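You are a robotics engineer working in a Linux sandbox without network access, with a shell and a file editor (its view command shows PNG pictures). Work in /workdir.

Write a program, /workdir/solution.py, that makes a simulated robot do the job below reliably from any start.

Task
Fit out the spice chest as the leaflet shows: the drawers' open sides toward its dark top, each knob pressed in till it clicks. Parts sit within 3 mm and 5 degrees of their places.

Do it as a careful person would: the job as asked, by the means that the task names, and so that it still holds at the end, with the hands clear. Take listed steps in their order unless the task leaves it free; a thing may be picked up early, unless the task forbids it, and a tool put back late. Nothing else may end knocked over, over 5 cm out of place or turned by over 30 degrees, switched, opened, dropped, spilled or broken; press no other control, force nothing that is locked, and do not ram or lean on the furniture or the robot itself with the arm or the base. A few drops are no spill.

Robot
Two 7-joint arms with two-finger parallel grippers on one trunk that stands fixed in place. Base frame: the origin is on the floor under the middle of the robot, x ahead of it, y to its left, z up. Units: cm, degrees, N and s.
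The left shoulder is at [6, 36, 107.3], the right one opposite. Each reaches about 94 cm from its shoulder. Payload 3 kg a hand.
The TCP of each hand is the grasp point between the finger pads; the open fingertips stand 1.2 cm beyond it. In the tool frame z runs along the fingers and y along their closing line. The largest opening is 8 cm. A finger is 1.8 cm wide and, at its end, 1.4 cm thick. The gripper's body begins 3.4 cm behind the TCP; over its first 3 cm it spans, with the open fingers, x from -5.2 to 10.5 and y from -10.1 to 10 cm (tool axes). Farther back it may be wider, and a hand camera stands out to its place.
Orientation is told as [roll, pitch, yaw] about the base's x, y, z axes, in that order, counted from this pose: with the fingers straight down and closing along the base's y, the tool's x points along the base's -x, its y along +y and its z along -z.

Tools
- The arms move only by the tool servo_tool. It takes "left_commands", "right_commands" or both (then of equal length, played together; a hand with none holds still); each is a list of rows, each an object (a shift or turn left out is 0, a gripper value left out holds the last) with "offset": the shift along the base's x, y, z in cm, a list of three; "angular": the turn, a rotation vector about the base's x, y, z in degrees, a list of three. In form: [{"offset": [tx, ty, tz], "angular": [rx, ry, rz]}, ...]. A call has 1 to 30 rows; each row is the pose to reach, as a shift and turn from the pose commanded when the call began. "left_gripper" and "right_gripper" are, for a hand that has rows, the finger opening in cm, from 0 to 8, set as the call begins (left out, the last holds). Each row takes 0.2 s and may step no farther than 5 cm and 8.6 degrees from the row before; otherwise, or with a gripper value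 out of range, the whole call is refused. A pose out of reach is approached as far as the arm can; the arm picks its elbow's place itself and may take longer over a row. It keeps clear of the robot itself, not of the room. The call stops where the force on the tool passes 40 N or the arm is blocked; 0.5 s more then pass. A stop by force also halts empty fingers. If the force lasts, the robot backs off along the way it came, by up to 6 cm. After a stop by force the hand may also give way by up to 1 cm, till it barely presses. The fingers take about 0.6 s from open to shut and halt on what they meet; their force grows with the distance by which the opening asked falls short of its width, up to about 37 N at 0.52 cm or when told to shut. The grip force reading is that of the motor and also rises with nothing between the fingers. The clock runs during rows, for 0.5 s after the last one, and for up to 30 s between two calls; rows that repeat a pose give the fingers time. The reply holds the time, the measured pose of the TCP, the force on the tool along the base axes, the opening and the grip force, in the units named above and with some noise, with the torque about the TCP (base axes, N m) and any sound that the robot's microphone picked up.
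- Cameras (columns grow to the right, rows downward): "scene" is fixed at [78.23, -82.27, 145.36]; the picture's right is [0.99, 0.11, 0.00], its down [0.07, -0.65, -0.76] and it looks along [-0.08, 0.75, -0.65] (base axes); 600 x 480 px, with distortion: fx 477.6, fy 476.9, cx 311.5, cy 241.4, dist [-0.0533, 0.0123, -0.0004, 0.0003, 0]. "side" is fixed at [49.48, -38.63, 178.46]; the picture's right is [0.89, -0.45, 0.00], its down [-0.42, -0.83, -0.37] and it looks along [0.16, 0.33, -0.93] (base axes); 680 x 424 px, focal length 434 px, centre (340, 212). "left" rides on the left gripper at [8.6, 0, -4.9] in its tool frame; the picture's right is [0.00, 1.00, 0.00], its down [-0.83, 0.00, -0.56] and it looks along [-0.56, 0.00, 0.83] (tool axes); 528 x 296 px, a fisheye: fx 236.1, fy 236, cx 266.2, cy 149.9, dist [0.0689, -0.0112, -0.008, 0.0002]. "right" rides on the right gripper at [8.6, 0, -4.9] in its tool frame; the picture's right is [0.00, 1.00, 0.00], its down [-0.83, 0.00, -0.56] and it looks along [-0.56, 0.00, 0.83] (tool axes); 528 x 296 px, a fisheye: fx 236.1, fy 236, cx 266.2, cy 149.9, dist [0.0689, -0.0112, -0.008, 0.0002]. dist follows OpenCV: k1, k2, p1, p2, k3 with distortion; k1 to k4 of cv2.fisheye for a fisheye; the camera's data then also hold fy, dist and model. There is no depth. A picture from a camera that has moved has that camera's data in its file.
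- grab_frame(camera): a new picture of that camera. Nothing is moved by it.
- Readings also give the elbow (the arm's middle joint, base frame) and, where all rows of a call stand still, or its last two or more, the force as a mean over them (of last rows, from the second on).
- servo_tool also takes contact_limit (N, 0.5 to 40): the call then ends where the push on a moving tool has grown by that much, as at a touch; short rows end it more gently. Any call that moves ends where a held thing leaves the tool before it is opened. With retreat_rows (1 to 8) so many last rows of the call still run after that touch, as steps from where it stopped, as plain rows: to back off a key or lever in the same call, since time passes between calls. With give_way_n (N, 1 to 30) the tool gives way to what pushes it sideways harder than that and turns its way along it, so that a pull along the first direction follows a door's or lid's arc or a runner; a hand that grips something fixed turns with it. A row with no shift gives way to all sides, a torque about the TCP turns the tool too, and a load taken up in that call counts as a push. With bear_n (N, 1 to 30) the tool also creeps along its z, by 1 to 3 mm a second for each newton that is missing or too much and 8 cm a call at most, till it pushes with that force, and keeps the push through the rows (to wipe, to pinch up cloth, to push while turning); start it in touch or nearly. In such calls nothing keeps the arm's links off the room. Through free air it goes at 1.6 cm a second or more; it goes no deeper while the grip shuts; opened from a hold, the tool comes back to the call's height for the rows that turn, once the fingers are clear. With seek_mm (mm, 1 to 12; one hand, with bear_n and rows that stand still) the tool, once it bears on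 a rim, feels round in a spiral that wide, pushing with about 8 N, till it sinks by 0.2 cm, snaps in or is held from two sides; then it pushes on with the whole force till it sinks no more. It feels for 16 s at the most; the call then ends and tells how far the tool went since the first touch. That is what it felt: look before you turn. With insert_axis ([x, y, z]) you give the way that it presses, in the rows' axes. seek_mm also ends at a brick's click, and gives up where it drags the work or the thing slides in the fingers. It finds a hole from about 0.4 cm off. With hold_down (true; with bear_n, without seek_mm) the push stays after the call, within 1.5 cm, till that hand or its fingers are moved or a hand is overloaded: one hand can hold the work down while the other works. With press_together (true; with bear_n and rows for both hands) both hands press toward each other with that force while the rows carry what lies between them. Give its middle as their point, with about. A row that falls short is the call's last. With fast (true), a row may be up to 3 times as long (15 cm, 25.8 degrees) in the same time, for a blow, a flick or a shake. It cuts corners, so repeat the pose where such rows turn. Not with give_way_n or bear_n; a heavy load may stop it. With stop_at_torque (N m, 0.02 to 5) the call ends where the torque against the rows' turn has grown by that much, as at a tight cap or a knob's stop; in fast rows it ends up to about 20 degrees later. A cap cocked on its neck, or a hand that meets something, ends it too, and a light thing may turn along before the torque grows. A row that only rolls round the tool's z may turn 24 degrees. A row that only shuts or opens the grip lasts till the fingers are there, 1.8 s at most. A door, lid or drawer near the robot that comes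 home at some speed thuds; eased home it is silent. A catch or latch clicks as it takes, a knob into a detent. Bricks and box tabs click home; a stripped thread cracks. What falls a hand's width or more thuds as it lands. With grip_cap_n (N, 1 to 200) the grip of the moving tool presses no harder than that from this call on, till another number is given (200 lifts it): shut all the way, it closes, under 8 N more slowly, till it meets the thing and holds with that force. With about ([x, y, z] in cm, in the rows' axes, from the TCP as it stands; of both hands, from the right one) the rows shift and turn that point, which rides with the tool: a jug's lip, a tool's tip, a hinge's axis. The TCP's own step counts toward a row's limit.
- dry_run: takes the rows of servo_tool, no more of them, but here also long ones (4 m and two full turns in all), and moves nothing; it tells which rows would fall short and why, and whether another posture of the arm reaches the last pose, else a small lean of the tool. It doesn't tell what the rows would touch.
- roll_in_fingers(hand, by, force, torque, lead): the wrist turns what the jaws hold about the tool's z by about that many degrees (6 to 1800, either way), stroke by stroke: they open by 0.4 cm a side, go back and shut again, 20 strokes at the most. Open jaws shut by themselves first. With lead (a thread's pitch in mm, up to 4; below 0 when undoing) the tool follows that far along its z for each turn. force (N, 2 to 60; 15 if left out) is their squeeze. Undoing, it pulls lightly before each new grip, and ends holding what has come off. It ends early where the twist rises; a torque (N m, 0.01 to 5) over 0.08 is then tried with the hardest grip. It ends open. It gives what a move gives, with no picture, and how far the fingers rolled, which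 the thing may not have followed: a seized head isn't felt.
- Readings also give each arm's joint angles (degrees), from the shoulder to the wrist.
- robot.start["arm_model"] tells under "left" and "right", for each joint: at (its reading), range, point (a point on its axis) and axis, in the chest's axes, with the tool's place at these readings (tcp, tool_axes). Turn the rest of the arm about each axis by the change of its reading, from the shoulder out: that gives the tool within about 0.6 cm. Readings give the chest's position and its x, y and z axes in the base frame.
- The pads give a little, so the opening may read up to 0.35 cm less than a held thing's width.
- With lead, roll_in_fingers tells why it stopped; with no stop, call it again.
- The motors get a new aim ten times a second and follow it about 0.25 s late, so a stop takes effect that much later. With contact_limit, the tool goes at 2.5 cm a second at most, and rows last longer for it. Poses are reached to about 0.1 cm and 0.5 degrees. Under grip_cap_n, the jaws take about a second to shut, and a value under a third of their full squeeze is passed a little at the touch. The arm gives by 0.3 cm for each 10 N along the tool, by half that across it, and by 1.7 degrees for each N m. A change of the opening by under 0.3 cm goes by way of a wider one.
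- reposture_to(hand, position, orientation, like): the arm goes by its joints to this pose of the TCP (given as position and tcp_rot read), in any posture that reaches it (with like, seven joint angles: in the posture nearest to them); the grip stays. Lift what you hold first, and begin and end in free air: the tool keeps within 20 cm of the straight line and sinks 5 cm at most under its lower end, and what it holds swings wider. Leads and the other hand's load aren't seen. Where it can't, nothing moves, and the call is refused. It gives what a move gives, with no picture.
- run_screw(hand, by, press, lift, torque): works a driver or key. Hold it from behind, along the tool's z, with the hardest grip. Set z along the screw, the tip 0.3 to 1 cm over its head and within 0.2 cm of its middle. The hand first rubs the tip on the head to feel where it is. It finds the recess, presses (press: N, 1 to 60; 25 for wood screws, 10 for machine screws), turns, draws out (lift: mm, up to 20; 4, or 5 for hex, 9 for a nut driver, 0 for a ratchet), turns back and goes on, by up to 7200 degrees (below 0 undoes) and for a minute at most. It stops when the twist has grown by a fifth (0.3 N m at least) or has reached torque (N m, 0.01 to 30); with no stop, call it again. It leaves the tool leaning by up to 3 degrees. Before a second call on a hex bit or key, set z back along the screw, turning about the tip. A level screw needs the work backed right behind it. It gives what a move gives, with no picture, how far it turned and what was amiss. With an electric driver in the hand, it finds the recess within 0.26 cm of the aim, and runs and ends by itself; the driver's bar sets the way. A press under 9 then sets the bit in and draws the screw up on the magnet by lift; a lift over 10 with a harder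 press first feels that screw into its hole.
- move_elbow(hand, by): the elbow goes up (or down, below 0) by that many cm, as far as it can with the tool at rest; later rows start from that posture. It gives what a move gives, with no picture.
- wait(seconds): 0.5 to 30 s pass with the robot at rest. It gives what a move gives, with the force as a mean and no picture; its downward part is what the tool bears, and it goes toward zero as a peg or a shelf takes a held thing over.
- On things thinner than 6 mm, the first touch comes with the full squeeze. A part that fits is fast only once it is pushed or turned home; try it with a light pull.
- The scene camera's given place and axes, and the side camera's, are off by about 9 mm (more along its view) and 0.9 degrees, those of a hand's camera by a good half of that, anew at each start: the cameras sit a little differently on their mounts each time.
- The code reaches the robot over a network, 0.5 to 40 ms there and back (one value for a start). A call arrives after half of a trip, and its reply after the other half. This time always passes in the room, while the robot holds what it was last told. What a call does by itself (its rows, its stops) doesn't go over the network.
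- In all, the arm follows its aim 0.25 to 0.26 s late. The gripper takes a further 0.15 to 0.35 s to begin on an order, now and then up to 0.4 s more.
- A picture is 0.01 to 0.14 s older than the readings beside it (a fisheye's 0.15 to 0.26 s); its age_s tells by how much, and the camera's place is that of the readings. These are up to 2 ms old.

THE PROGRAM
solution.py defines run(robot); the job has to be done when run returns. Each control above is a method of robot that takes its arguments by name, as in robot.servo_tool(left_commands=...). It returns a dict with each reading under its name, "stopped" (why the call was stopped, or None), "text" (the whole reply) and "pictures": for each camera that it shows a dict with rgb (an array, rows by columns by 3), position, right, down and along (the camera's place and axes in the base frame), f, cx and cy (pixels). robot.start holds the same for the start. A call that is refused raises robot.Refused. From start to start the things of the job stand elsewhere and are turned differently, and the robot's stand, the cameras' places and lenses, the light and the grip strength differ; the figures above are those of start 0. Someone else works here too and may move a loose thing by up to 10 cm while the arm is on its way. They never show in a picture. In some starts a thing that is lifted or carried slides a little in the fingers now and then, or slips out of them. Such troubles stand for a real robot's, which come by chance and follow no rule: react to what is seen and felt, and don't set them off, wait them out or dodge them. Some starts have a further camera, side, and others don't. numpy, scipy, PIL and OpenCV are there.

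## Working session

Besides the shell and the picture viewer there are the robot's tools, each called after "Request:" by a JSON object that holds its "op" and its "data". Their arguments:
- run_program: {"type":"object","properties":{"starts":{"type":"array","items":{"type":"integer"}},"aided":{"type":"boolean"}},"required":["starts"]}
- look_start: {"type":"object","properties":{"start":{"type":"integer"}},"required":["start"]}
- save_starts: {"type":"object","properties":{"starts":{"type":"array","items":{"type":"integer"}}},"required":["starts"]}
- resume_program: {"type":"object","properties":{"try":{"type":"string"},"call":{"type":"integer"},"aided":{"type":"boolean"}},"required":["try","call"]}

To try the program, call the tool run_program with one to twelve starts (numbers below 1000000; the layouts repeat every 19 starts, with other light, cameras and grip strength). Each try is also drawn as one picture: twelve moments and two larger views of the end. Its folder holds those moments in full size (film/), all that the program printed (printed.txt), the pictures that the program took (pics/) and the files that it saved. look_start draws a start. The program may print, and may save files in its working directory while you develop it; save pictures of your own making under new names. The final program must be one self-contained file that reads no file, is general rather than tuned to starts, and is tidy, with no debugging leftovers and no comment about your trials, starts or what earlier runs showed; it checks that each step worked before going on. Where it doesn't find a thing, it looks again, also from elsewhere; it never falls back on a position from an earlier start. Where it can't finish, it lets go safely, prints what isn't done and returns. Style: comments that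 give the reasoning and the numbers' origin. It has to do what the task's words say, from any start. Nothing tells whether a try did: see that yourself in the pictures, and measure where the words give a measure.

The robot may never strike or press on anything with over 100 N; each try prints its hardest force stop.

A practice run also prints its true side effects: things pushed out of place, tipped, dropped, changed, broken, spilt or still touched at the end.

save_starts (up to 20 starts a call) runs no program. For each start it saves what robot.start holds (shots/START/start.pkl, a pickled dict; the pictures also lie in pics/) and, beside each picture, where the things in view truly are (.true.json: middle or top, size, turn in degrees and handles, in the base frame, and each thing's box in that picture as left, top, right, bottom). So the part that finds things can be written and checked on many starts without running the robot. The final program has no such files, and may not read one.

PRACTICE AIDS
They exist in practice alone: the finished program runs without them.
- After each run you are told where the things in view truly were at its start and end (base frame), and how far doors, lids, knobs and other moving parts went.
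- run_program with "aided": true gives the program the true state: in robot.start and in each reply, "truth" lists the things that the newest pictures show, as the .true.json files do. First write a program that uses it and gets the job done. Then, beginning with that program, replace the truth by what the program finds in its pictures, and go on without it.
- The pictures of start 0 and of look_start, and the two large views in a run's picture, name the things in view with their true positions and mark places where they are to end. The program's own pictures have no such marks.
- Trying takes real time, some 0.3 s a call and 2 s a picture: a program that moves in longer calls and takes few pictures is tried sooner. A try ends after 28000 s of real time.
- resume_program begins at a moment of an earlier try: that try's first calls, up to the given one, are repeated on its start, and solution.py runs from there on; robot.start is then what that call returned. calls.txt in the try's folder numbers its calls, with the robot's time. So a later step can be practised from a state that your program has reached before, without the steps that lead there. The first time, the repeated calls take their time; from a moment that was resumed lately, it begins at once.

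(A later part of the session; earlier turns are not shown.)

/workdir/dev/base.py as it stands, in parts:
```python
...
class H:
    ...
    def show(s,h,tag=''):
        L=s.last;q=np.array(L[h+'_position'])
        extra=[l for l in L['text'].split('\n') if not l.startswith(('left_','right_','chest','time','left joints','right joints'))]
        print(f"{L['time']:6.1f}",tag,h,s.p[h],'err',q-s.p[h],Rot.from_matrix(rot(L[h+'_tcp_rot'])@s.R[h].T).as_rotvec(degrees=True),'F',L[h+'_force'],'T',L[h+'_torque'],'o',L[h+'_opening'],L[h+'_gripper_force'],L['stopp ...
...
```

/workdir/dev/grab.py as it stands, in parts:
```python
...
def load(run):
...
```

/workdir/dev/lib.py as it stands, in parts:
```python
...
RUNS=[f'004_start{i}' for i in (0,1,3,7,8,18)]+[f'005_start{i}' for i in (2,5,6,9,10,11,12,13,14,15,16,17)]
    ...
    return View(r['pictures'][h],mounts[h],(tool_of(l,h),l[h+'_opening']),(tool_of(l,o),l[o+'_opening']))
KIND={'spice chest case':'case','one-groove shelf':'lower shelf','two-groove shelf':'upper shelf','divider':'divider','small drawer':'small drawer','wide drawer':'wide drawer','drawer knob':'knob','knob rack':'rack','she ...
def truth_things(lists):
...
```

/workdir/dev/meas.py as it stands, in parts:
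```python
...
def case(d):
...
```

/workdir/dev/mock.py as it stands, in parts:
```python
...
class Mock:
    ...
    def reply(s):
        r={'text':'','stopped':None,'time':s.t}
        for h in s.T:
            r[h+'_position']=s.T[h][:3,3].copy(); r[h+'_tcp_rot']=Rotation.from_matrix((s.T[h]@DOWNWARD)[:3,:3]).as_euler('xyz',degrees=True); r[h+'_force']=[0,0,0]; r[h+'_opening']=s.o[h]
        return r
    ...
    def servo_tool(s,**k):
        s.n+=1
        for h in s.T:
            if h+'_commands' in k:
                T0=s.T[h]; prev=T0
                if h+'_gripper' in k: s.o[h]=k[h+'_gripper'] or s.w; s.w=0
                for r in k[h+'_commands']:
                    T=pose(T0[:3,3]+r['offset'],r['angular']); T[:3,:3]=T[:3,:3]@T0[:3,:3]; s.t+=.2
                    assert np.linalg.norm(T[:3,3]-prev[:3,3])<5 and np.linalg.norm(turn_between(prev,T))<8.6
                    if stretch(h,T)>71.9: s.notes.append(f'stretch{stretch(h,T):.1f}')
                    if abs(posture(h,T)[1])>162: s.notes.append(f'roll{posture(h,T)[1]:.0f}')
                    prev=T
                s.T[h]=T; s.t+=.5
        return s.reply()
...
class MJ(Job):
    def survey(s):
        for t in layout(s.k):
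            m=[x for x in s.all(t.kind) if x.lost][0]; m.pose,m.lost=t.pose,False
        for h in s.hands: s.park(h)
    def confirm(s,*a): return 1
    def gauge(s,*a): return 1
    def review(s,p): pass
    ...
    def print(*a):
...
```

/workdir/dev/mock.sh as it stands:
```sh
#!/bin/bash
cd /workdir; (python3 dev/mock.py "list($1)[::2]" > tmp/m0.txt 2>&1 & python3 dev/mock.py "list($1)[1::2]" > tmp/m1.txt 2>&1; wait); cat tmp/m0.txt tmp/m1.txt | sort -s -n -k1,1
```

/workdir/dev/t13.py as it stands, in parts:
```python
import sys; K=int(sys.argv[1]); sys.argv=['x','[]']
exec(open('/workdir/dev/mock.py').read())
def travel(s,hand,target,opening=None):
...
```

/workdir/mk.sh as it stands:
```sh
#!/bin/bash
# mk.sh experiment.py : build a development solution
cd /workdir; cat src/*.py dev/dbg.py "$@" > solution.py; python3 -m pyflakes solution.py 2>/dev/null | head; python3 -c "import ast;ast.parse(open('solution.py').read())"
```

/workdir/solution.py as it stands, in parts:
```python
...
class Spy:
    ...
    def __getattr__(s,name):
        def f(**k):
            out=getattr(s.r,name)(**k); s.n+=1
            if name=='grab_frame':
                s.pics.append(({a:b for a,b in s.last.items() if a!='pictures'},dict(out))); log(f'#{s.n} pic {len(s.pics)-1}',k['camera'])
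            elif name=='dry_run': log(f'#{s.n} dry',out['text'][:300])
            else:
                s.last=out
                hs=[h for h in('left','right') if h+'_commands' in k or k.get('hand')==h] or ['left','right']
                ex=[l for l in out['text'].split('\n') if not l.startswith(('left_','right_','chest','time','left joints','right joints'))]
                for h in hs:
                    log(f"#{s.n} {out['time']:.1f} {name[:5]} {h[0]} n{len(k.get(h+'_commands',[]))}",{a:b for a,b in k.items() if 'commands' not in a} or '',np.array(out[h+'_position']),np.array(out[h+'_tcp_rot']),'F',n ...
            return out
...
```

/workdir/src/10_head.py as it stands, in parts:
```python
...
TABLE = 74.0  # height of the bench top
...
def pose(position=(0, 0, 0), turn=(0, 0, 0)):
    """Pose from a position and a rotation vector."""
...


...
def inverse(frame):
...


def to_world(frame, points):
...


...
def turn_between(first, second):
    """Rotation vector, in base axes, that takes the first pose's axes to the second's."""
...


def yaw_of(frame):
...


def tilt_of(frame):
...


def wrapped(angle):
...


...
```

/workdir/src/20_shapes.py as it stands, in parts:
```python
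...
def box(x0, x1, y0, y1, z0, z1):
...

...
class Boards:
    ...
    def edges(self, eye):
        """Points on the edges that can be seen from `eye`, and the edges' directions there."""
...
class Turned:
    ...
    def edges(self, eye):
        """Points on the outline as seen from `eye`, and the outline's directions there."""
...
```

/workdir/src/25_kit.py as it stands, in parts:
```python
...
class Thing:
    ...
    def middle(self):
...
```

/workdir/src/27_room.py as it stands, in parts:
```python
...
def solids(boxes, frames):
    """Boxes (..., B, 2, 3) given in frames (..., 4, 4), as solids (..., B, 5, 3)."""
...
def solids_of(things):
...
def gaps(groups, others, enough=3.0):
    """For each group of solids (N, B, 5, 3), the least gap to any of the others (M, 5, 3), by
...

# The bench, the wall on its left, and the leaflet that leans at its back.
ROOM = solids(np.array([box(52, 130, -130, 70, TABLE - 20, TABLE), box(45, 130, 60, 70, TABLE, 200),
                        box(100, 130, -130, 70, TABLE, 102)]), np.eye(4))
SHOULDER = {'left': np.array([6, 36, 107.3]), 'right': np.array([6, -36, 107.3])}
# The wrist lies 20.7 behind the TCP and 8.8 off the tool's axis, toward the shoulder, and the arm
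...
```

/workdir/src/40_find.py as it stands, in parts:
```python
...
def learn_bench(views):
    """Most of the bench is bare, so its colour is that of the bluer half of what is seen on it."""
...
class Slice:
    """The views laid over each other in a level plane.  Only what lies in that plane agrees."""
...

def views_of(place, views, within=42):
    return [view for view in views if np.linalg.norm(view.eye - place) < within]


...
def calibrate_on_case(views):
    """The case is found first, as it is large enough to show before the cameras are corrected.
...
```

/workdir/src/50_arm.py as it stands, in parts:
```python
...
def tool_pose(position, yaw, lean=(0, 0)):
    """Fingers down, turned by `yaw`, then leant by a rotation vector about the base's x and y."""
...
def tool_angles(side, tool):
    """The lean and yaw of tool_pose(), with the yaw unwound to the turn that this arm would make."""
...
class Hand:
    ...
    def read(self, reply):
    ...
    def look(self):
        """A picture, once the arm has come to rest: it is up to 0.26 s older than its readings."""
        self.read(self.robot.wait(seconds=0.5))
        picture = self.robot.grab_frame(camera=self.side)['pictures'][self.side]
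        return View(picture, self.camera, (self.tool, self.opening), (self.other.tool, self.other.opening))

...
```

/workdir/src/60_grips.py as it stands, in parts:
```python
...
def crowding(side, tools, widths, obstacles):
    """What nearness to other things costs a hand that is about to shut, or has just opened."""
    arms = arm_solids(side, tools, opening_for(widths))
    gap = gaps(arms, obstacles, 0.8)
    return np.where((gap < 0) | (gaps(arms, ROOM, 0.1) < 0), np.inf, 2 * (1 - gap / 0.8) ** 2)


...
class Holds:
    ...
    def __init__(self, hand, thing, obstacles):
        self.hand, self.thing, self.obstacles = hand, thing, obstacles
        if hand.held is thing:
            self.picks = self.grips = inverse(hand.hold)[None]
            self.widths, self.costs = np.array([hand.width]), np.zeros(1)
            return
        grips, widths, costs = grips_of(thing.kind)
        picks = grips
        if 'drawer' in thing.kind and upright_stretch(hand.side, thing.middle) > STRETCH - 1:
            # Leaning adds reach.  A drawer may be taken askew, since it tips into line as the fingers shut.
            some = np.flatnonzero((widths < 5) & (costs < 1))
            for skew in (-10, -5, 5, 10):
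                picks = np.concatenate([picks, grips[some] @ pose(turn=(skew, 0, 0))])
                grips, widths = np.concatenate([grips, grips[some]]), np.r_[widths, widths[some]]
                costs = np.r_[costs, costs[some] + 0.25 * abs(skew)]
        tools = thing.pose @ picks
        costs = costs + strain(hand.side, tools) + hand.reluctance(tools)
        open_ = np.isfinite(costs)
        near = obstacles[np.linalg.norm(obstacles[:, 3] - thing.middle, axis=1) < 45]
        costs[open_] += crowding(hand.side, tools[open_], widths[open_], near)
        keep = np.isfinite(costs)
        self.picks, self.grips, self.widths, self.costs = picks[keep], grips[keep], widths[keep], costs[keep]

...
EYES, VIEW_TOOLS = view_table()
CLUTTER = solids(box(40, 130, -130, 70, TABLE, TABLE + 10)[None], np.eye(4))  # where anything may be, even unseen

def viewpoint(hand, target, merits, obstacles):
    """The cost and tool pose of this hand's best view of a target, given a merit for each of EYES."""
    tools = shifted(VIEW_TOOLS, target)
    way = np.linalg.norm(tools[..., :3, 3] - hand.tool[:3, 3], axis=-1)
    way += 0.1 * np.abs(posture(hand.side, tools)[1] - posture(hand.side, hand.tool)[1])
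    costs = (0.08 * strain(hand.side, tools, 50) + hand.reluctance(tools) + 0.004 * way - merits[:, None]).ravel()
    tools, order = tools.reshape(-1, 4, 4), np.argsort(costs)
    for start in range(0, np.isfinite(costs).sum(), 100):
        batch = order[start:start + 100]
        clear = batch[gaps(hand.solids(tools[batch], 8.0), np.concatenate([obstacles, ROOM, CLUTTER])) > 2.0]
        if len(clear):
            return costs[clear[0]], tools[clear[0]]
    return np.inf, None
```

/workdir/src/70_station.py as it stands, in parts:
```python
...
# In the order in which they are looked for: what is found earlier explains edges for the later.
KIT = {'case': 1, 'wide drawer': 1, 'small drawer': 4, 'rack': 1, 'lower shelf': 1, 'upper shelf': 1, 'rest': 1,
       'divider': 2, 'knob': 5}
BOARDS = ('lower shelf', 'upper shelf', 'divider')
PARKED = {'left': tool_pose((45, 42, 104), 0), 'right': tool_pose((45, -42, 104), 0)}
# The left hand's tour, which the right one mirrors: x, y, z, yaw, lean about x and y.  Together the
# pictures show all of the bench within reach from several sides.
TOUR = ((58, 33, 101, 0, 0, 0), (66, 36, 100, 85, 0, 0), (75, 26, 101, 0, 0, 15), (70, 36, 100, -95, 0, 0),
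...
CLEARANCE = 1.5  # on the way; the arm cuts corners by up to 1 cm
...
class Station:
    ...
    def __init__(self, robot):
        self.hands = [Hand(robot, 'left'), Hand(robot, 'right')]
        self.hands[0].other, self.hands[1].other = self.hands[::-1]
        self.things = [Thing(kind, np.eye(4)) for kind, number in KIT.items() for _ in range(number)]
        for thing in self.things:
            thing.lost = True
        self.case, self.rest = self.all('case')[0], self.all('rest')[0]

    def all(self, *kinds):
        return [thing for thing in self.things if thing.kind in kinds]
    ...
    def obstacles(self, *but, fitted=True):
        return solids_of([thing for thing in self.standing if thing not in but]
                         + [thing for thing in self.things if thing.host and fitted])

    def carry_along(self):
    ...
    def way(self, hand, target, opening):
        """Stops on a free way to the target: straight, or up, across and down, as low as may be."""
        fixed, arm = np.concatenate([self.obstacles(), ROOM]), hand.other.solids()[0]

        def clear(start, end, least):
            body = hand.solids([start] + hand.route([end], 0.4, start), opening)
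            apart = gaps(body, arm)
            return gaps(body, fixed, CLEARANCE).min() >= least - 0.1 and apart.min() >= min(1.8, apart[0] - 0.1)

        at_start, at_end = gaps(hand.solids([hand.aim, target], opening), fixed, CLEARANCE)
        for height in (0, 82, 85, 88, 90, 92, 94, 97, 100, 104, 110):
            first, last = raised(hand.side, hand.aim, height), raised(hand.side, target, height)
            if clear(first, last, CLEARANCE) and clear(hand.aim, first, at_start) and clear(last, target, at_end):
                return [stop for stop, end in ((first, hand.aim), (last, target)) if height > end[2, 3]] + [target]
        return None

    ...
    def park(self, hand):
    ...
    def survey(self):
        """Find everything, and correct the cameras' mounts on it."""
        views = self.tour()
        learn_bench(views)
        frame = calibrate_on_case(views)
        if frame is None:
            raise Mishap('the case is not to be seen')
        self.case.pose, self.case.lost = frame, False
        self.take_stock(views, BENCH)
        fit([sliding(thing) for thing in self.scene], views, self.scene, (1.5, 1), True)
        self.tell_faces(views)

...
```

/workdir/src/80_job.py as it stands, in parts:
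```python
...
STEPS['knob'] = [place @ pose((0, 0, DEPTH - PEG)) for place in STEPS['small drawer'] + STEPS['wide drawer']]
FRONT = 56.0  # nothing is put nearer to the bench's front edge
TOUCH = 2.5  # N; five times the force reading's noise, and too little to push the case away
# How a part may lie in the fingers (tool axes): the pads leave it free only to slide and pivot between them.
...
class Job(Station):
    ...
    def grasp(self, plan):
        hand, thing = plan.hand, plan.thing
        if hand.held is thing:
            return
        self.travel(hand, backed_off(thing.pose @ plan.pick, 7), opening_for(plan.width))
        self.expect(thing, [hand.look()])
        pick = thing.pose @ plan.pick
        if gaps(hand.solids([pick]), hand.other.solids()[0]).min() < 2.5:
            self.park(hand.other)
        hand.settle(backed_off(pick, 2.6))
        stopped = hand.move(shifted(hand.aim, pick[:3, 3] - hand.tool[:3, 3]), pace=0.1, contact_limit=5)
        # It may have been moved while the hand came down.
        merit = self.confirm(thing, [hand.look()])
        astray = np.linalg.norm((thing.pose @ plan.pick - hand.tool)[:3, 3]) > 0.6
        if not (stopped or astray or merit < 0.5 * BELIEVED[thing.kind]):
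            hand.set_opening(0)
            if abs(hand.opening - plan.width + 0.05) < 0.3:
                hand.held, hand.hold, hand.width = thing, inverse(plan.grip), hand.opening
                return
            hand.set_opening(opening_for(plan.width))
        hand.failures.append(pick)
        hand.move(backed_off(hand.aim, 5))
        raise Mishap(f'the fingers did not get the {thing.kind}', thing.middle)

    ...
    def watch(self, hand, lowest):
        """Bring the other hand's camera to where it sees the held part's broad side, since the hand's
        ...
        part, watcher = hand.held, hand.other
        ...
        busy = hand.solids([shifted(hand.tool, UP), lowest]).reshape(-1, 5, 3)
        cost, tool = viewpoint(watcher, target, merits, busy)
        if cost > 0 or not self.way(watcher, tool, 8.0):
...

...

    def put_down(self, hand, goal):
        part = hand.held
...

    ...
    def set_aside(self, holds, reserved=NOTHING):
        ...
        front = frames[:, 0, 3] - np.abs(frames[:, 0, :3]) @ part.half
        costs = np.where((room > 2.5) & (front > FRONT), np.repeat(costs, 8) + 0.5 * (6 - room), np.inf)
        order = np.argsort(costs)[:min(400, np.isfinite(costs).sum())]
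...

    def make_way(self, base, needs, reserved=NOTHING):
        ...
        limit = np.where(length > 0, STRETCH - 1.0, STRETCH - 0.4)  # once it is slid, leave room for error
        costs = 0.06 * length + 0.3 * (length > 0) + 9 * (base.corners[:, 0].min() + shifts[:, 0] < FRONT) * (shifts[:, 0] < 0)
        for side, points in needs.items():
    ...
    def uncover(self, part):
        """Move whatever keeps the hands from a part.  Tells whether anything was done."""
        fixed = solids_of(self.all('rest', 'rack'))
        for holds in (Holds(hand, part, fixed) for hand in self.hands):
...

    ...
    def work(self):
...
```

View /workdir/tmp/top.png

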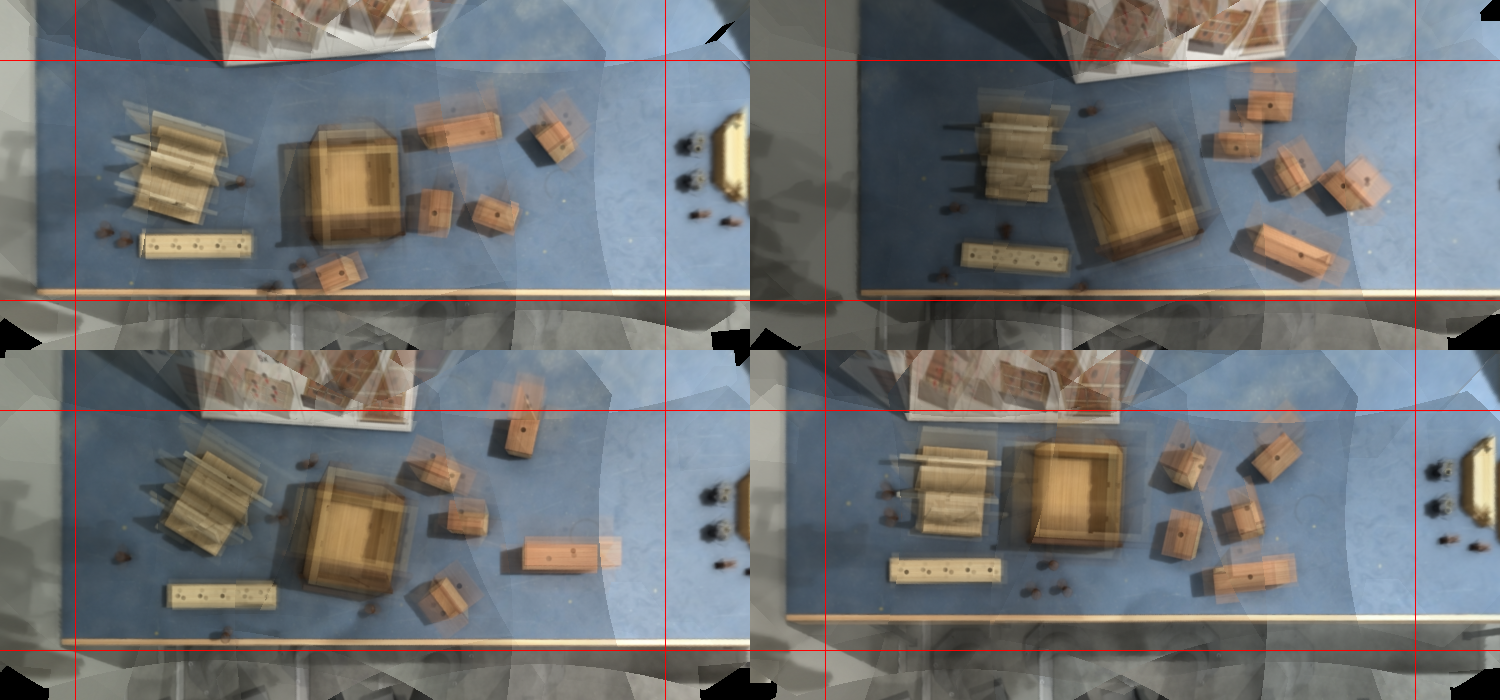

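```bash
cd /workdir && python3 - <<'E'
s=open('/workdir/src/40_find.py').read()
s=s.replace('''def views_of(place''','''def bench_edges(views):
    """The x of the bench's front edge and the y of its left end: where bare blue ends."""
    plane = Slice(views, np.array([[44.0, -30.0], [90.0, 78.0]]), TABLE)
    bare = (plane.wood < 0.3) & (plane.seen > 0.1)
    return plane.grid[bare.mean(axis=1) > 0.15, 0, 0].min(), plane.grid[0, bare.mean(axis=0) > 0.15, 1].max()


def views_of(place''')
open('/workdir/src/40_find.py','w').write(s)

s=open('/workdir/src/27_room.py').read()
a=s.index("# The bench, the wall"); b=s.index("SHOULDER =")
s=s[:a]+'''def block(*limits):
    return solids(box(*limits)[None], np.eye(4))


BENCH_TOP = block(45, 130, -130, 80, TABLE - 20, TABLE)
LEAFLET = block(100, 130, -130, 80, TABLE, 102)  # it leans away at the back of the bench
'''+s[b:]
open('/workdir/src/27_room.py','w').write(s)

s=open('/workdir/src/60_grips.py').read()
s=s.replace("gaps(arms, ROOM, 0.1)","gaps(arms, BENCH_TOP, 0.1)")
s=s.replace('''        near = obstacles[np.linalg.norm(obstacles[:, 3] - thing.middle, axis=1) < 45]
        costs[open_] += crowding(hand.side, tools[open_], widths[open_], near)''','''        costs[open_] += crowding(hand.side, tools[open_], widths[open_], obstacles)''')
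s=s.replace("CLUTTER = solids(box(40, 130, -130, 70, TABLE, TABLE + 10)[None], np.eye(4))","CLUTTER = block(45, 130, -130, 80, TABLE, TABLE + 10)")
s=s.replace("[obstacles, ROOM, CLUTTER]","[obstacles, CLUTTER]")
open('/workdir/src/60_grips.py','w').write(s)

s=open('/workdir/src/70_station.py').read()
s=s.replace('''        return solids_of([thing for thing in self.standing if thing not in but]
                         + [thing for thing in self.things if thing.host and fitted])
''','''        things = [thing for thing in self.standing if thing not in but] + [thing for thing in self.things if thing.host and fitted]
        return np.concatenate([solids_of(things), self.walls])
''')
s=s.replace('''        self.case, self.rest = self.all('case')[0], self.all('rest')[0]
''','''        self.case, self.rest = self.all('case')[0], self.all('rest')[0]
        self.front, self.walls = None, LEAFLET  # the bench's front edge, and what stands round it
''')
s=s.replace("fixed, arm = np.concatenate([self.obstacles(), ROOM]), hand.other.solids()[0]","fixed, arm = np.concatenate([self.obstacles()[:-len(self.walls)], BENCH_TOP]), hand.other.solids()[0]")
s=s.replace('''            return gaps(body, fixed, CLEARANCE).min() >= least - 0.1 and apart.min() >= min(1.8, apart[0] - 0.1)
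''','''            return (gaps(body, fixed, CLEARANCE).min() >= least - 0.1 and apart.min() >= min(1.8, apart[0] - 0.1)
                    and gaps(body, self.walls).min() > -0.3)
''')
s=s.replace('''        frame = calibrate_on_case(views)
''','''        self.front, left = bench_edges(views)
        self.walls = np.concatenate([LEAFLET, block(45, 130, left - 0.5, 90, TABLE, 200)])
        frame = calibrate_on_case(views)
''')
open('/workdir/src/70_station.py','w').write(s)

s=open('/workdir/src/80_job.py').read()
s=s.replace("FRONT = 56.0  # nothing is put nearer to the bench's front edge\n","")
s=s.replace("(front > FRONT)","(front > self.front + 4)").replace("+ shifts[:, 0] < FRONT)","+ shifts[:, 0] < self.front + 2)")
s=s.replace("cost, tool = viewpoint(watcher, target, merits, busy)","cost, tool = viewpoint(watcher, target, merits, np.concatenate([busy, self.walls]))")
s=s.replace("fixed = solids_of(self.all('rest', 'rack'))","fixed = np.concatenate([solids_of(self.all('rest', 'rack')), self.walls])")
open('/workdir/src/80_job.py','w').write(s)
E
cat > dev/t15.py <<'E'
exec(open('/workdir/dev/lib.py').read())
E={4:(53,60)}
for run in RUNS:
    views,th,m,L=survey(run); learn_bench(views); e=bench_edges(views); E[int(run.split('start')[1])]=e; print(run,np.round(e,1),end='; ')
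pickle.dump(E,open('dev/edges.pkl','wb'))
E
python3 dev/t15.py
python3 - <<'E'
s=open('/workdir/dev/mock.py').read()
s=s.replace("        for h in s.hands: s.park(h)\n","        for h in s.hands: s.park(h)\n        s.front,left=pickle.load(open('/workdir/dev/edges.pkl','rb'))[s.k%19]; s.walls=np.concatenate([LEAFLET, block(45, 130, left - 0.5, 90, TABLE, 200)])\n")
open('/workdir/dev/mock.py','w').write(s)
E
dev/mock.sh 'range(19)'
```

```text
004_start0 [54.4 53. ]; 004_start1 [54.6 58. ]; 004_start3 [59.2 68. ]; 004_start7 [54.6 58.2]; 004_start8 [55.2 53. ]; 004_start18 [54.8 66.8]; 005_start2 [54.6 57.8]; 005_start5 [54.4 57.8]; 005_start6 [54. 58.]; 005_start9 [54.4 67.2]; 005_start10 [54.2 67.4]; 005_start11 [54.4 58.2]; 005_start12 [54.4 64. ]; 005_start13 [54.4 58.6]; 005_start14 [54.6 57.8]; 005_start15 [53.8 57.8]; 005_start16 [54.6 52.2]; 005_start17 [54.4 58.6]; 0 OK cpu21 t525 n280 Rsd >[70,-42] Lsd >[62,40] Rc ~case[-12,0] Lls8° Lus Ld Ld Rsd Lsd Rsd Rsd Rwd Lk Lk Lk8° Lk8° Lk15° 
1 OK cpu20 t500 n267 Lc ~case[-5,0] Lus ~rest[-1,0] Lls Lus Ld Ld Rsd Rsd Rsd Rsd12°sk10(4.7) Rwd8° Lk Lk nw Lk nw Lk nw Lc(3.4) ~case[5,-5] Rk8° 
2 OK cpu11 t511 n273 Rwd >[62,-22] Lc ~case[-4,0] Lus ~rest[-5,0] Lls Lus nw Ld Ld Rsd Rsd Rsd Rsd Rwd8° Lk Lk Lk Lk nw Lk15° 
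3 OK cpu13 t559 n289 Rsd >[78,-38] Lk23°(5.6) >[68,20] Lc8° ~case[-11,-12] Lus ~rest[-4,-7] Lls Lus Ld Ld Rsd Rsd Rsd15° Rsd15° Rwd8° Lk Lk Lk Lk Lk15° 
4 OK cpu9 t472 n254 Lus ~rest[-5,1] Lls Lus Ld Ld Rsd Rsd Rsd8° Rsd15°x Rwd Lk Lk Lk Lk Lk8° 
5 OK cpu7 t508 n271 Rk22° >[60,-34] nw Lc ~case[-3,-1] Lus ~rest[-2,0] Lls Lus nw Ld Ld Rsd Rsd Rsd8° Rsd15°x Rwd8° Rk Lk Lk Lk nw Lk8° 
6 OK cpu9 t524 n276 Rk >[60,-36] nw Lk >[70,42] nw Lc ~case[-7,0] Lls Lus Ld Ld Rsd Rsd Rsdx Rsd15°x Lwd8° Rk nw Lk nw Lk Lk nw Lk15° 
7 OK cpu9 t486 n259 Lc ~case[-4,-2] Lus ~rest[-3,0] Lls8° Lus Ld Ld Lsd Rsd Rsd Rsd15°x(3.4) Rwd Lk nw Lk Lk Lk Lk37°(6.3) nw 
8 OK cpu9 t514 n264 Lus ~rest[-3,0] Lls Lus Ld Ld Rsd Rsd Rsd nw Rsd15°x Rwd Lk Lk Lk Rk Lc8°(3.3) ~case[-2,-8] Lk38°(6.8) 
9 OK cpu10 t529 n278 Rsd >[62,-36] Rsd >[72,-44] Lc ~case[-4,-3] Lls Lus Ld Ld Rsd Rsd Rsd Rsdx Rwd9°sk5 Lk nw Lk nw Lk Lk Lk15° 
10 OK cpu10 t522 n276 Rwd >[66,-44] Lc ~case[-5,0] Lls Lus Ld nw Ld Rsd Rsd Rsd Rsd31°sk10(7.7) >[80,-22] Rsd8° Rwd Lk Lk Lk Lk Lk23°(3.7) 
11 OK cpu13 t523 n272 Lk8° >[60,46] nw Lus ~rest[-5,0] Lls Lus Ld Ld Rsd Rsd Rsd8° Rsdx Rwd Lk Lk Lk Lk nw Rc(3.2) ~case[0,-6] Lk nw 
12 OK cpu11 t536 n284 Rk23°(3.3) >[60,-26] Lc ~case[-4,-2] Lus ~rest[-1,1] Lls8° Lus Ld Ld Lsd Rsd Rsd15°x Rsd22°(3.4) >[80,-24] Rsd Rwd8° Rk Lk nw Lk nw Lk Lk23°(3.3) 
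13 OK cpu10 t500 n264 Rwd >[62,-30] Lc ~case[-5,0] Lls8° Lus Ld Ld Lsd Rsd Rsd Rsd25°sk10(7.2) Rwd Lk nw Lk nw Lk8° Lk8° Lk15° 
14 OK cpu11 t477 n255 Lus ~rest[-3,0] Lls8° Lus Ld Ld Rsd Rsd Rsd15°(3.9) Rsd30°x(7.5) Rwd Lk nw Lk Lk Lk Lk23°(4.1) 
15 OK cpu14 t592 n301 Lk >[70,42] nw Rk38°(7.5) >[64,-46] Rk(3.5) >[80,-36] nw Lc ~case[-7,0] Lus ~rest[-2,2] Lls8° Lus Ld Ld Rsd Lsd Rsd Rsd8° Rwd8° Lk Rk Rk Lk8° nw Lk23°(3.1) 
16 FAIL cpu4 t27 n14 Rsd >[80,-48] nw Lk !the left hand did not arrive: no way is free Lk !the left hand did not arrive: no way is free Lk !the left hand did not arrive: no way is free Lk !the left hand did not arrive: no way is free 
17 OK cpu13 t568 n289 Lk23°(3.7) >[76,42] nw Rk8° >[76,-44] nw Lc ~case[-6,0] Lus ~rest[-4,0] Lls Lus Ld Ld Rsd Rsd Rsd Rsd15°x Rwd8° Lk Lk Lk Rk Lk 
18 OK cpu11 t534 n281 Rwd >[62,-24] Rsd >[66,-40] Lc ~case[-9,-11] Lls Lus Ld Ld8° Rsd Rsd Rsd7° Rsd8°x Rwd Lk Lk Lk Lk8° Lk23°(3.1) 
```

```bash
cd /workdir && ls runs/009_start28/pics | head -5; python3 - <<'E'
s=open('/workdir/src/70_station.py').read()
s=s.replace("tool_pose((45, 42, 104), 0), 'right': tool_pose((45, -42, 104), 0)}","tool_pose((45, 38, 104), 0), 'right': tool_pose((45, -38, 104), 0)}")
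s=s.replace('''            apart = gaps(body, arm)
            return (gaps(body, fixed, CLEARANCE).min() >= least - 0.1 and apart.min() >= min(1.8, apart[0] - 0.1)
                    and gaps(body, self.walls).min() > -0.3)
''','''            apart = np.minimum(gaps(body, arm) - 1.8, gaps(body, self.walls) + 0.3)
            return gaps(body, fixed, CLEARANCE).min() >= least - 0.1 and apart.min() >= min(0, apart[0] - 0.1)
''')
open('/workdir/src/70_station.py','w').write(s)
E
cat > dev/dbg.py <<'E'
# ---- development helpers
import pickle, time, traceback, os, resource
np.set_printoptions(precision=2,suppress=True,linewidth=200,legacy='1.25')
LOG=open('log.txt','w')
def log(*a): print(*a,file=LOG,flush=True)
KIND={'spice chest case':'case','one-groove shelf':'lower shelf','two-groove shelf':'upper shelf','divider':'divider','small drawer':'small drawer','wide drawer':'wide drawer','drawer knob':'knob','knob rack':'rack','shelf rest':'rest'}
class Spy:
    def __init__(s,r): s.r=r; s.start=r.start; s.Refused=r.Refused; s.last=r.start; s.n=0; s.np=0; s.f=open('log.pkl','wb'); s.truth=[]
    def __getattr__(s,name):
        def f(**k):
            out=getattr(s.r,name)(**k); s.n+=1
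            if name=='grab_frame':
                p={a:b for a,b in out['pictures'][k['camera']].items() if a!='rgb'}; s.truth=out.get('truth',[])
                s.dump('pic',dict(n=s.n,i=s.np,side=k['camera'],read={a:b for a,b in s.last.items() if a not in('pictures','truth')},pic=p,truth=s.truth,state=state()))
                log(f'#{s.n} pic {s.np}',k['camera']); s.np+=1
            elif name=='dry_run': log(f'#{s.n} dry',out['text'][:300])
            else:
                s.last=out
                hs=[h for h in('left','right') if h+'_commands' in k or k.get('hand')==h]
                ex=[l[:150] for l in out['text'].split('\n') if not l.startswith(('left_','right_','chest','time','left joints','right joints'))]
                for h in hs:
                    log(f"#{s.n} {out['time']:.1f} {h[0]} n{len(k.get(h+'_commands',[]))}",{a[-7:]:(round(b,1) if isinstance(b,float) else b) for a,b in k.items() if 'commands' not in a} or '',np.array(out[h+'_position']),np.array(out[h+'_tcp_rot']),'F',np.array(out[h+'_force']),'o',out[h+'_opening'],ex or '')
            return out
        return f
    def dump(s,*a): pickle.dump(a,s.f); s.f.flush()
JOB=SPY=None
def state():
    if JOB is None: return None
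    return dict(things=[(t.kind,t.pose.copy(),t.lost,t.signs.copy(),t.place if t.host else None) for t in JOB.things],front=JOB.front,walls=JOB.walls,
      hands={h.side:dict(mount=h.camera.mount.copy(),bench=h.camera.bench,held=JOB.things.index(h.held) if h.held else None,hold=h.hold,width=h.width) for h in JOB.hands})
def six(T): return np.r_[T[:3,3],turn_between(np.eye(4),T)]
def brief(a):
    if isinstance(a,Thing): return f'{a.kind}@{a.middle.round(1)}'
    if isinstance(a,Hand): return a.side
    if isinstance(a,Plan): return f'{a.hand.side} {brief(a.thing)} cost {a.cost:.1f} w {a.width:.1f} at {(a.thing.pose@a.pick)[:3,3]} {tool_angles(a.hand.side,a.thing.pose@a.pick).round()}'
    if isinstance(a,np.ndarray): return str(a[:3,3]) if a.shape==(4,4) else str(a) if a.size<7 else ''
    if isinstance(a,(float,np.floating)): return f'{a:.2f}'
    if isinstance(a,(bool,np.bool_,int,str)): return str(a)
    return ''
def trace(cls,name,before=False):
    f=getattr(cls,name)
    def g(s,*a,**k):
        if before: log('>>',name,*map(brief,a))
        p=a[0].pose if a and isinstance(a[0],Thing) else None
        h=a[0].hold if name=='gauge' else None; c=s.case.pose
        try: r=f(s,*a,**k)
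        except Mishap as m:
            if not hasattr(m,'told'): m.told=1; log('!! MISHAP',name,m,m.place)
            raise
        x=''
        if p is not None: x=f'moved {(a[0].pose-p)[:2,3]} {wrapped(yaw_of(a[0].pose)-yaw_of(p)):.1f}'
        if h is not None:
            t=a[0].held; d=np.r_[to_world(a[0].hold,t.centre)-to_world(h,t.centre),turn_between(h,a[0].hold)]
            x=f'hold {d} case {(s.case.pose-c)[:2,3]} {wrapped(yaw_of(s.case.pose)-yaw_of(c)):.1f} in case {six(inverse(s.case.pose)@t.pose)[:3]}'
        if not before or r is not None: log('<<',name,*([] if before else map(brief,a)),'=',brief(r),x)
        return r
    setattr(cls,name,g)
for n in ('grasp','insert','put_down','review','slide','uncover','advance'): trace(Job,n,True)
for n in ('confirm','gauge','press','watch','enter','lower'): trace(Job,n)
def stock(tag):
    log('STOCK',tag,*[f"{''.join(w[0] for w in t.kind.split())}{'?' if t.lost else ''}({t.middle[0]:.1f},{t.middle[1]:.1f},{yaw_of(t.pose):.0f}{'' if tilt_of(t.pose)<1 else ',t%d'%tilt_of(t.pose)}){t.signs.round() if t.signs.any() else ''}" for t in JOB.standing])
_tf=Job.tell_faces
def tf(s,v): _tf(s,v); stock('')
Job.tell_faces=tf
def run(robot):
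    global JOB,SPY
    SPY=Spy(robot); JOB=Job(SPY)
    try: JOB.work()
    except Exception: log(traceback.format_exc()); print('CRASH',traceback.format_exc()[-300:])
    log('END',[t.kind for t in JOB.all(*STEPS) if not t.host],'cpu',round(time.process_time()),'MB',resource.getrusage(0).ru_maxrss//1024)
E
./mk.sh
```

```text
000_left.json
000_left.png
000_right.json
000_right.png
000_scene.json
```

Request:
{"op": "run_program", "data": {"starts": [4,7,14,0], "aided": true}}

```text
start 4: the program ran to its end; ended at 332 s after 207 calls; force stops 0; side effects: chest divider1 is still touched; picture: runs/011_start4/film.png
truly, at the start (base frame, cm): spice chest case middle [67.5, -6.9, 78.1], turned 93.0 degrees; one-groove shelf middle [89.4, 22.8, 78.2], turned -95.0 degrees; two-groove shelf middle [83.5, 23.3, 78.2], turned -95.0 degrees; divider middle [77.8, 27.1, 78.2], turned -95.0 degrees; divider middle [77.2, 20.6, 78.2], turned -95.0 degrees; wide drawer middle [61.6, -34.5, 77.5], turned -73.0 degrees; small drawer middle [77.4, -25.1, 77.5], turned 120.0 degrees; small drawer middle [79.2, -40.5, 77.5], turned 92.0 degrees; small drawer middle [82.7, -2.8, 77.5], turned 90.0 degrees; small drawer middle [88.4, -38.1, 77.5], turned 22.0 degrees; drawer knob middle [82.6, 39.0, 75.5], turned 5.0 degrees; drawer knob middle [56.5, 20.6, 75.5], turned -56.0 degrees; drawer knob middle [64.4, 37.3, 75.5], turned 39.0 degrees; drawer knob middle [57.5, 28.9, 75.5], turned -22.0 degrees; drawer knob middle [72.8, 9.4, 75.5], turned 115.0 degrees; knob rack middle [63.0, 20.5, 74.9], turned -90.0 degrees
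truly, at the end (base frame, cm): spice chest case middle [67.6, -6.9, 78.1], turned 93.0 degrees; one-groove shelf middle [70.3, -6.8, 78.1], turned 93.0 degrees; two-groove shelf middle [64.9, -7.0, 78.1], turned -87.0 degrees; divider middle [72.8, 28.0, 78.2], turned -95.0 degrees; divider middle [63.3, 1.4, 87.6], turned -67.0 degrees; wide drawer middle [61.6, -34.5, 77.5], turned -73.0 degrees; small drawer middle [77.4, -25.1, 77.5], turned 120.0 degrees; small drawer middle [79.2, -40.5, 77.5], turned 92.0 degrees; small drawer middle [82.7, -2.8, 77.5], turned 90.0 degrees; small drawer middle [88.4, -38.1, 77.5], turned 22.0 degrees; drawer knob middle [82.6, 39.0, 75.5], turned 5.0 degrees; drawer knob middle [56.5, 20.6, 75.5], turned -56.0 degrees; drawer knob middle [64.4, 37.3, 75.5], turned 39.0 degrees; drawer knob middle [57.5, 28.9, 75.5], turned -22.0 degrees; drawer knob middle [72.8, 9.4, 75.5], turned 115.0 degrees; knob rack middle [63.0, 20.5, 74.9], turned -90.0 degrees
the left hand did not arrive: out of reach
the left hand did not arrive: out of reach
the left hand did not arrive: out of reach
the left hand did not arrive: out of reach
the left hand did not arrive: out of reach
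the left hand did not arrive: out of reach
the left hand did not arrive: out of reach
the left hand did not arrive: out of reach
the left hand did not arrive: out of reach
the left hand did not arrive: out of reach
the left hand did not arrive: out of reach
the left hand did not arrive: out of reach
the left hand did not arrive: out of reach
the left hand did not arrive: out of reach
the left hand did not arrive: out of reach
the left hand did not arrive: out of reach
the left hand did not arrive: out of reach
the left hand did not arrive: out of reach
the left hand did not arrive: out of reach
the left hand did not arrive: out of reach
the left hand did not arrive: out of reach
the left hand did not arrive: out of reach
the left hand did not arrive: out of reach
the left hand did not arrive: out of reach
the left hand did not arrive: out of reach
the left hand did not arrive: out of reach
the left hand did not arrive: out of reach
the left hand did not arrive: out of reach
the left hand did not arrive: out of reach
the left hand did not arrive: out of reach

start 7: the program ran to its end; ended at 229 s after 138 calls; force stops 0; side effects: chest shelf1 is still touched; picture: runs/011_start7/film.png
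truly, at the start (base frame, cm): spice chest case middle [73.4, 2.0, 78.1], turned -9.0 degrees; one-groove shelf middle [88.2, 32.1, 78.2], turned -67.0 degrees; two-groove shelf middle [82.7, 29.7, 78.2], turned -67.0 degrees; divider middle [75.9, 30.3, 78.2], turned -67.0 degrees; divider middle [78.5, 24.3, 78.2], turned -67.0 degrees; wide drawer middle [62.8, -36.2, 77.5], turned -143.0 degrees; small drawer middle [66.6, -16.5, 77.5], turned -79.0 degrees; small drawer middle [57.8, -18.8, 77.5], turned -108.0 degrees; small drawer middle [81.4, -27.6, 77.5], turned 88.0 degrees; small drawer middle [92.0, -40.0, 77.5], turned -83.0 degrees; drawer knob middle [69.5, 38.9, 75.5], turned -120.0 degrees; drawer knob middle [63.4, 45.6, 75.5], turned 68.0 degrees; drawer knob middle [67.4, 33.3, 75.5], turned -77.0 degrees; drawer knob middle [91.9, 17.7, 75.5], turned -16.0 degrees; drawer knob middle [54.8, 17.7, 75.5], turned -111.0 degrees; knob rack middle [63.0, 25.5, 74.9], turned -90.0 degrees
truly, at the end (base frame, cm): spice chest case middle [69.6, -0.1, 78.1], turned -8.0 degrees; one-groove shelf middle [69.3, -2.8, 78.1], turned -8.0 degrees; two-groove shelf middle [79.9, 29.8, 80.7], turned -67.0 degrees; divider middle [73.3, 30.0, 78.2], turned -67.0 degrees; divider middle [75.8, 24.0, 78.2], turned -66.0 degrees; wide drawer middle [62.8, -36.2, 77.5], turned -143.0 degrees; small drawer middle [66.6, -16.5, 77.5], turned -79.0 degrees; small drawer middle [57.8, -18.8, 77.5], turned -108.0 degrees; small drawer middle [81.4, -27.6, 77.5], turned 88.0 degrees; small drawer middle [92.0, -40.0, 77.5], turned -83.0 degrees; drawer knob middle [69.5, 38.9, 75.5], turned -120.0 degrees; drawer knob middle [63.4, 45.6, 75.5], turned 68.0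 degrees; drawer knob middle [67.4, 33.3, 75.5], turned -77.0 degrees; drawer knob middle [91.9, 17.7, 75.5], turned -16.0 degrees; drawer knob middle [54.8, 17.7, 75.5], turned -111.0 degrees; shelf rest middle [80.1, 29.3, 75.2], turned -67.0 degrees
the left hand did not arrive: no way is free
the left hand did not arrive: no way is free
the left hand did not arrive: no way is free
the left hand did not arrive: no way is free
the left hand did not arrive: no way is free
the left hand did not arrive: no way is free
the left hand did not arrive: no way is free
the left hand did not arrive: no way is free
the left hand did not arrive: no way is free
the left hand did not arrive: no way is free
the left hand did not arrive: no way is free
the left hand did not arrive: no way is free
the left hand did not arrive: no way is free
the left hand did not arrive: no way is free
the left hand did not arrive: no way is free
the left hand did not arrive: no way is free
the left hand did not arrive: no way is free
the left hand did not arrive: no way is free
the left hand did not arrive: no way is free
the left hand did not arrive: no way is free
the left hand did not arrive: no way is free
the left hand did not arrive: no way is free
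the left hand did not arrive: no way is free
the left hand did not arrive: no way is free
the left hand did not arrive: no way is free
the left hand did not arrive: no way is free
the left hand did not arrive: no way is free
the left hand did not arrive: no way is free
the left hand did not arrive: no way is free
the left hand did not arrive: no way is free

start 14: the program ran to its end; ended at 427 s after 266 calls; force stops 0; side effects: chest drawer1 is still touched; picture: runs/011_start14/film.png
truly, at the start (base frame, cm): spice chest case middle [69.3, -3.1, 78.1], turned 88.0 degrees; one-groove shelf middle [87.4, 25.7, 78.2], turned -86.0 degrees; two-groove shelf middle [81.5, 25.3, 78.2], turned -86.0 degrees; divider middle [75.3, 28.2, 78.2], turned -86.0 degrees; divider middle [75.7, 21.6, 78.2], turned -86.0 degrees; wide drawer middle [70.7, -20.4, 77.5], turned 164.0 degrees; small drawer middle [67.4, -30.5, 77.5], turned 73.0 degrees; small drawer middle [86.1, -7.7, 77.5], turned -21.0 degrees; small drawer middle [77.2, -41.5, 77.5], turned 66.0 degrees; small drawer middle [95.8, -29.6, 77.5], turned 115.0 degrees; drawer knob middle [76.4, 43.4, 75.5], turned -154.0 degrees; drawer knob middle [61.1, 9.9, 75.5], turned -80.0 degrees; drawer knob middle [56.1, 17.2, 75.5], turned 102.0 degrees; drawer knob middle [74.0, 15.2, 75.5], turned 32.0 degrees; drawer knob middle [83.3, 38.9, 75.5], turned 22.0 degrees; knob rack middle [63.0, 25.5, 74.9], turned -90.0 degrees
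truly, at the end (base frame, cm): spice chest case middle [69.5, -3.3, 78.1], turned 88.0 degrees; one-groove shelf middle [72.2, -3.4, 78.1], turned 88.0 degrees; two-groove shelf middle [66.8, -3.2, 78.1], turned -92.0 degrees; divider middle [69.5, -3.3, 78.1], turned -2.0 degrees; divider middle [64.2, -3.1, 78.1], turned -2.0 degrees; wide drawer middle [70.7, -20.4, 77.5], turned 164.0 degrees; small drawer middle [67.5, -30.4, 79.9], turned 74.0 degrees; small drawer middle [86.1, -7.7, 77.5], turned -21.0 degrees; small drawer middle [77.2, -41.5, 77.5], turned 66.0 degrees; small drawer middle [95.8, -29.6, 77.5], turned 115.0 degrees; drawer knob middle [76.4, 43.4, 75.5], turned -154.0 degrees; drawer knob middle [61.1, 9.9, 75.5], turned -80.0 degrees; drawer knob middle [56.1, 17.2, 75.5], turned 102.0 degrees; drawer knob middle [74.0, 15.2, 75.5], turned 32.0 degrees; drawer knob middle [83.3, 38.9, 75.5], turned 22.0 degrees; knob rack middle [63.0, 25.5, 74.9], turned -90.0 degrees
the fingers did not get the divider
the case is not where it was
the right hand did not arrive: no way is free
the right hand did not arrive: no way is free
the right hand did not arrive: no way is free
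the right hand did not arrive: no way is free
the right hand did not arrive: no way is free
the right hand did not arrive: no way is free
the right hand did not arrive: no way is free
the right hand did not arrive: no way is free
the right hand did not arrive: no way is free
the right hand did not arrive: no way is free
the right hand did not arrive: no way is free
the right hand did not arrive: no way is free
the right hand did not arrive: no way is free
the right hand did not arrive: no way is free
the right hand did not arrive: no way is free
the right hand did not arrive: no way is free
the right hand did not arrive: no way is free
the right hand did not arrive: no way is free
the right hand did not arrive: no way is free
the right hand did not arrive: no way is free
the right hand did not arrive: no way is free
the right hand did not arrive: no way is free
the right hand did not arrive: no way is free
the right hand did not arrive: no way is free
the right hand did not arrive: no way is free
the right hand did not arrive: no way is free
the right hand did not arrive: no way is free
the right hand did not arrive: no way is free
the right hand did not arrive: no way is free
the right hand did not arrive: no way is free

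start 0: the program ran to its end; ended at 296 s after 173 calls; force stops 0; side effects: chest shelf1 is still touched; picture: runs/011_start0/film.png
truly, at the start (base frame, cm): spice chest case middle [80.1, -10.1, 78.1], turned 95.0 degrees; one-groove shelf middle [82.4, 23.2, 78.2], turned -90.0 degrees; two-groove shelf middle [76.4, 23.1, 78.2], turned -90.0 degrees; divider middle [70.4, 26.4, 78.2], turned -90.0 degrees; divider middle [70.4, 19.8, 78.2], turned -90.0 degrees; wide drawer middle [59.5, -34.0, 77.5], turned 73.0 degrees; small drawer middle [61.0, -18.3, 77.5], turned 1.0 degrees; small drawer middle [82.4, -45.1, 77.5], turned -171.0 degrees; small drawer middle [59.9, -1.0, 77.5], turned 84.0 degrees; small drawer middle [77.2, -29.3, 77.5], turned 60.0 degrees; drawer knob middle [77.7, 6.0, 75.5], turned -40.0 degrees; drawer knob middle [85.4, 34.2, 75.5], turned -104.0 degrees; drawer knob middle [57.3, 21.3, 75.5], turned -143.0 degrees; drawer knob middle [70.8, 5.1, 75.5], turned 107.0 degrees; drawer knob middle [85.6, 11.9, 75.5], turned 97.0 degrees; knob rack middle [63.0, 20.5, 74.9], turned -90.0 degrees
truly, at the end (base frame, cm): spice chest case middle [68.1, -10.3, 78.1], turned 95.0 degrees; one-groove shelf middle [70.8, -10.0, 78.1], turned 95.0 degrees; two-groove shelf middle [76.4, 23.1, 80.6], turned -90.0 degrees; divider middle [70.4, 26.4, 78.2], turned -90.0 degrees; divider middle [70.4, 19.8, 78.2], turned -90.0 degrees; wide drawer middle [59.5, -34.0, 77.5], turned 73.0 degrees; small drawer middle [61.7, 37.6, 77.5], turned 0.0 degrees; small drawer middle [82.4, -45.1, 77.5], turned -171.0 degrees; small drawer middle [70.1, -42.0, 77.5], turned 90.0 degrees; small drawer middle [77.2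, -29.3, 77.5], turned 60.0 degrees; drawer knob middle [77.7, 6.0, 75.5], turned -40.0 degrees; drawer knob middle [85.4, 34.2, 75.5], turned -104.0 degrees; drawer knob middle [57.3, 21.3, 75.5], turned -143.0 degrees; drawer knob middle [70.8, 5.1, 75.5], turned 107.0 degrees; drawer knob middle [85.6, 11.9, 75.5], turned 97.0 degrees; shelf rest middle [76.4, 23.1, 75.2], turned -90.0 degrees
the small drawer slipped out of the fingers
the left hand did not arrive: no way is free
the left hand did not arrive: no way is free
the left hand did not arrive: no way is free
the left hand did not arrive: no way is free
the left hand did not arrive: no way is free
the left hand did not arrive: no way is free
the left hand did not arrive: no way is free
the left hand did not arrive: no way is free
the left hand did not arrive: no way is free
the left hand did not arrive: no way is free
the left hand did not arrive: no way is free
the left hand did not arrive: no way is free
the left hand did not arrive: no way is free
the left hand did not arrive: no way is free
the left hand did not arrive: no way is free
the left hand did not arrive: no way is free
the left hand did not arrive: no way is free
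the left hand did not arrive: no way is free
the left hand did not arrive: no way is free
the left hand did not arrive: no way is free
the left hand did not arrive: no way is free
the left hand did not arrive: no way is free
the left hand did not arrive: no way is free
the left hand did not arrive: no way is free
the left hand did not arrive: no way is free
the left hand did not arrive: no way is free
the left hand did not arrive: no way is free
the left hand did not arrive: no way is free
the left hand did not arrive: no way is free
the left hand did not arrive: no way is free
```

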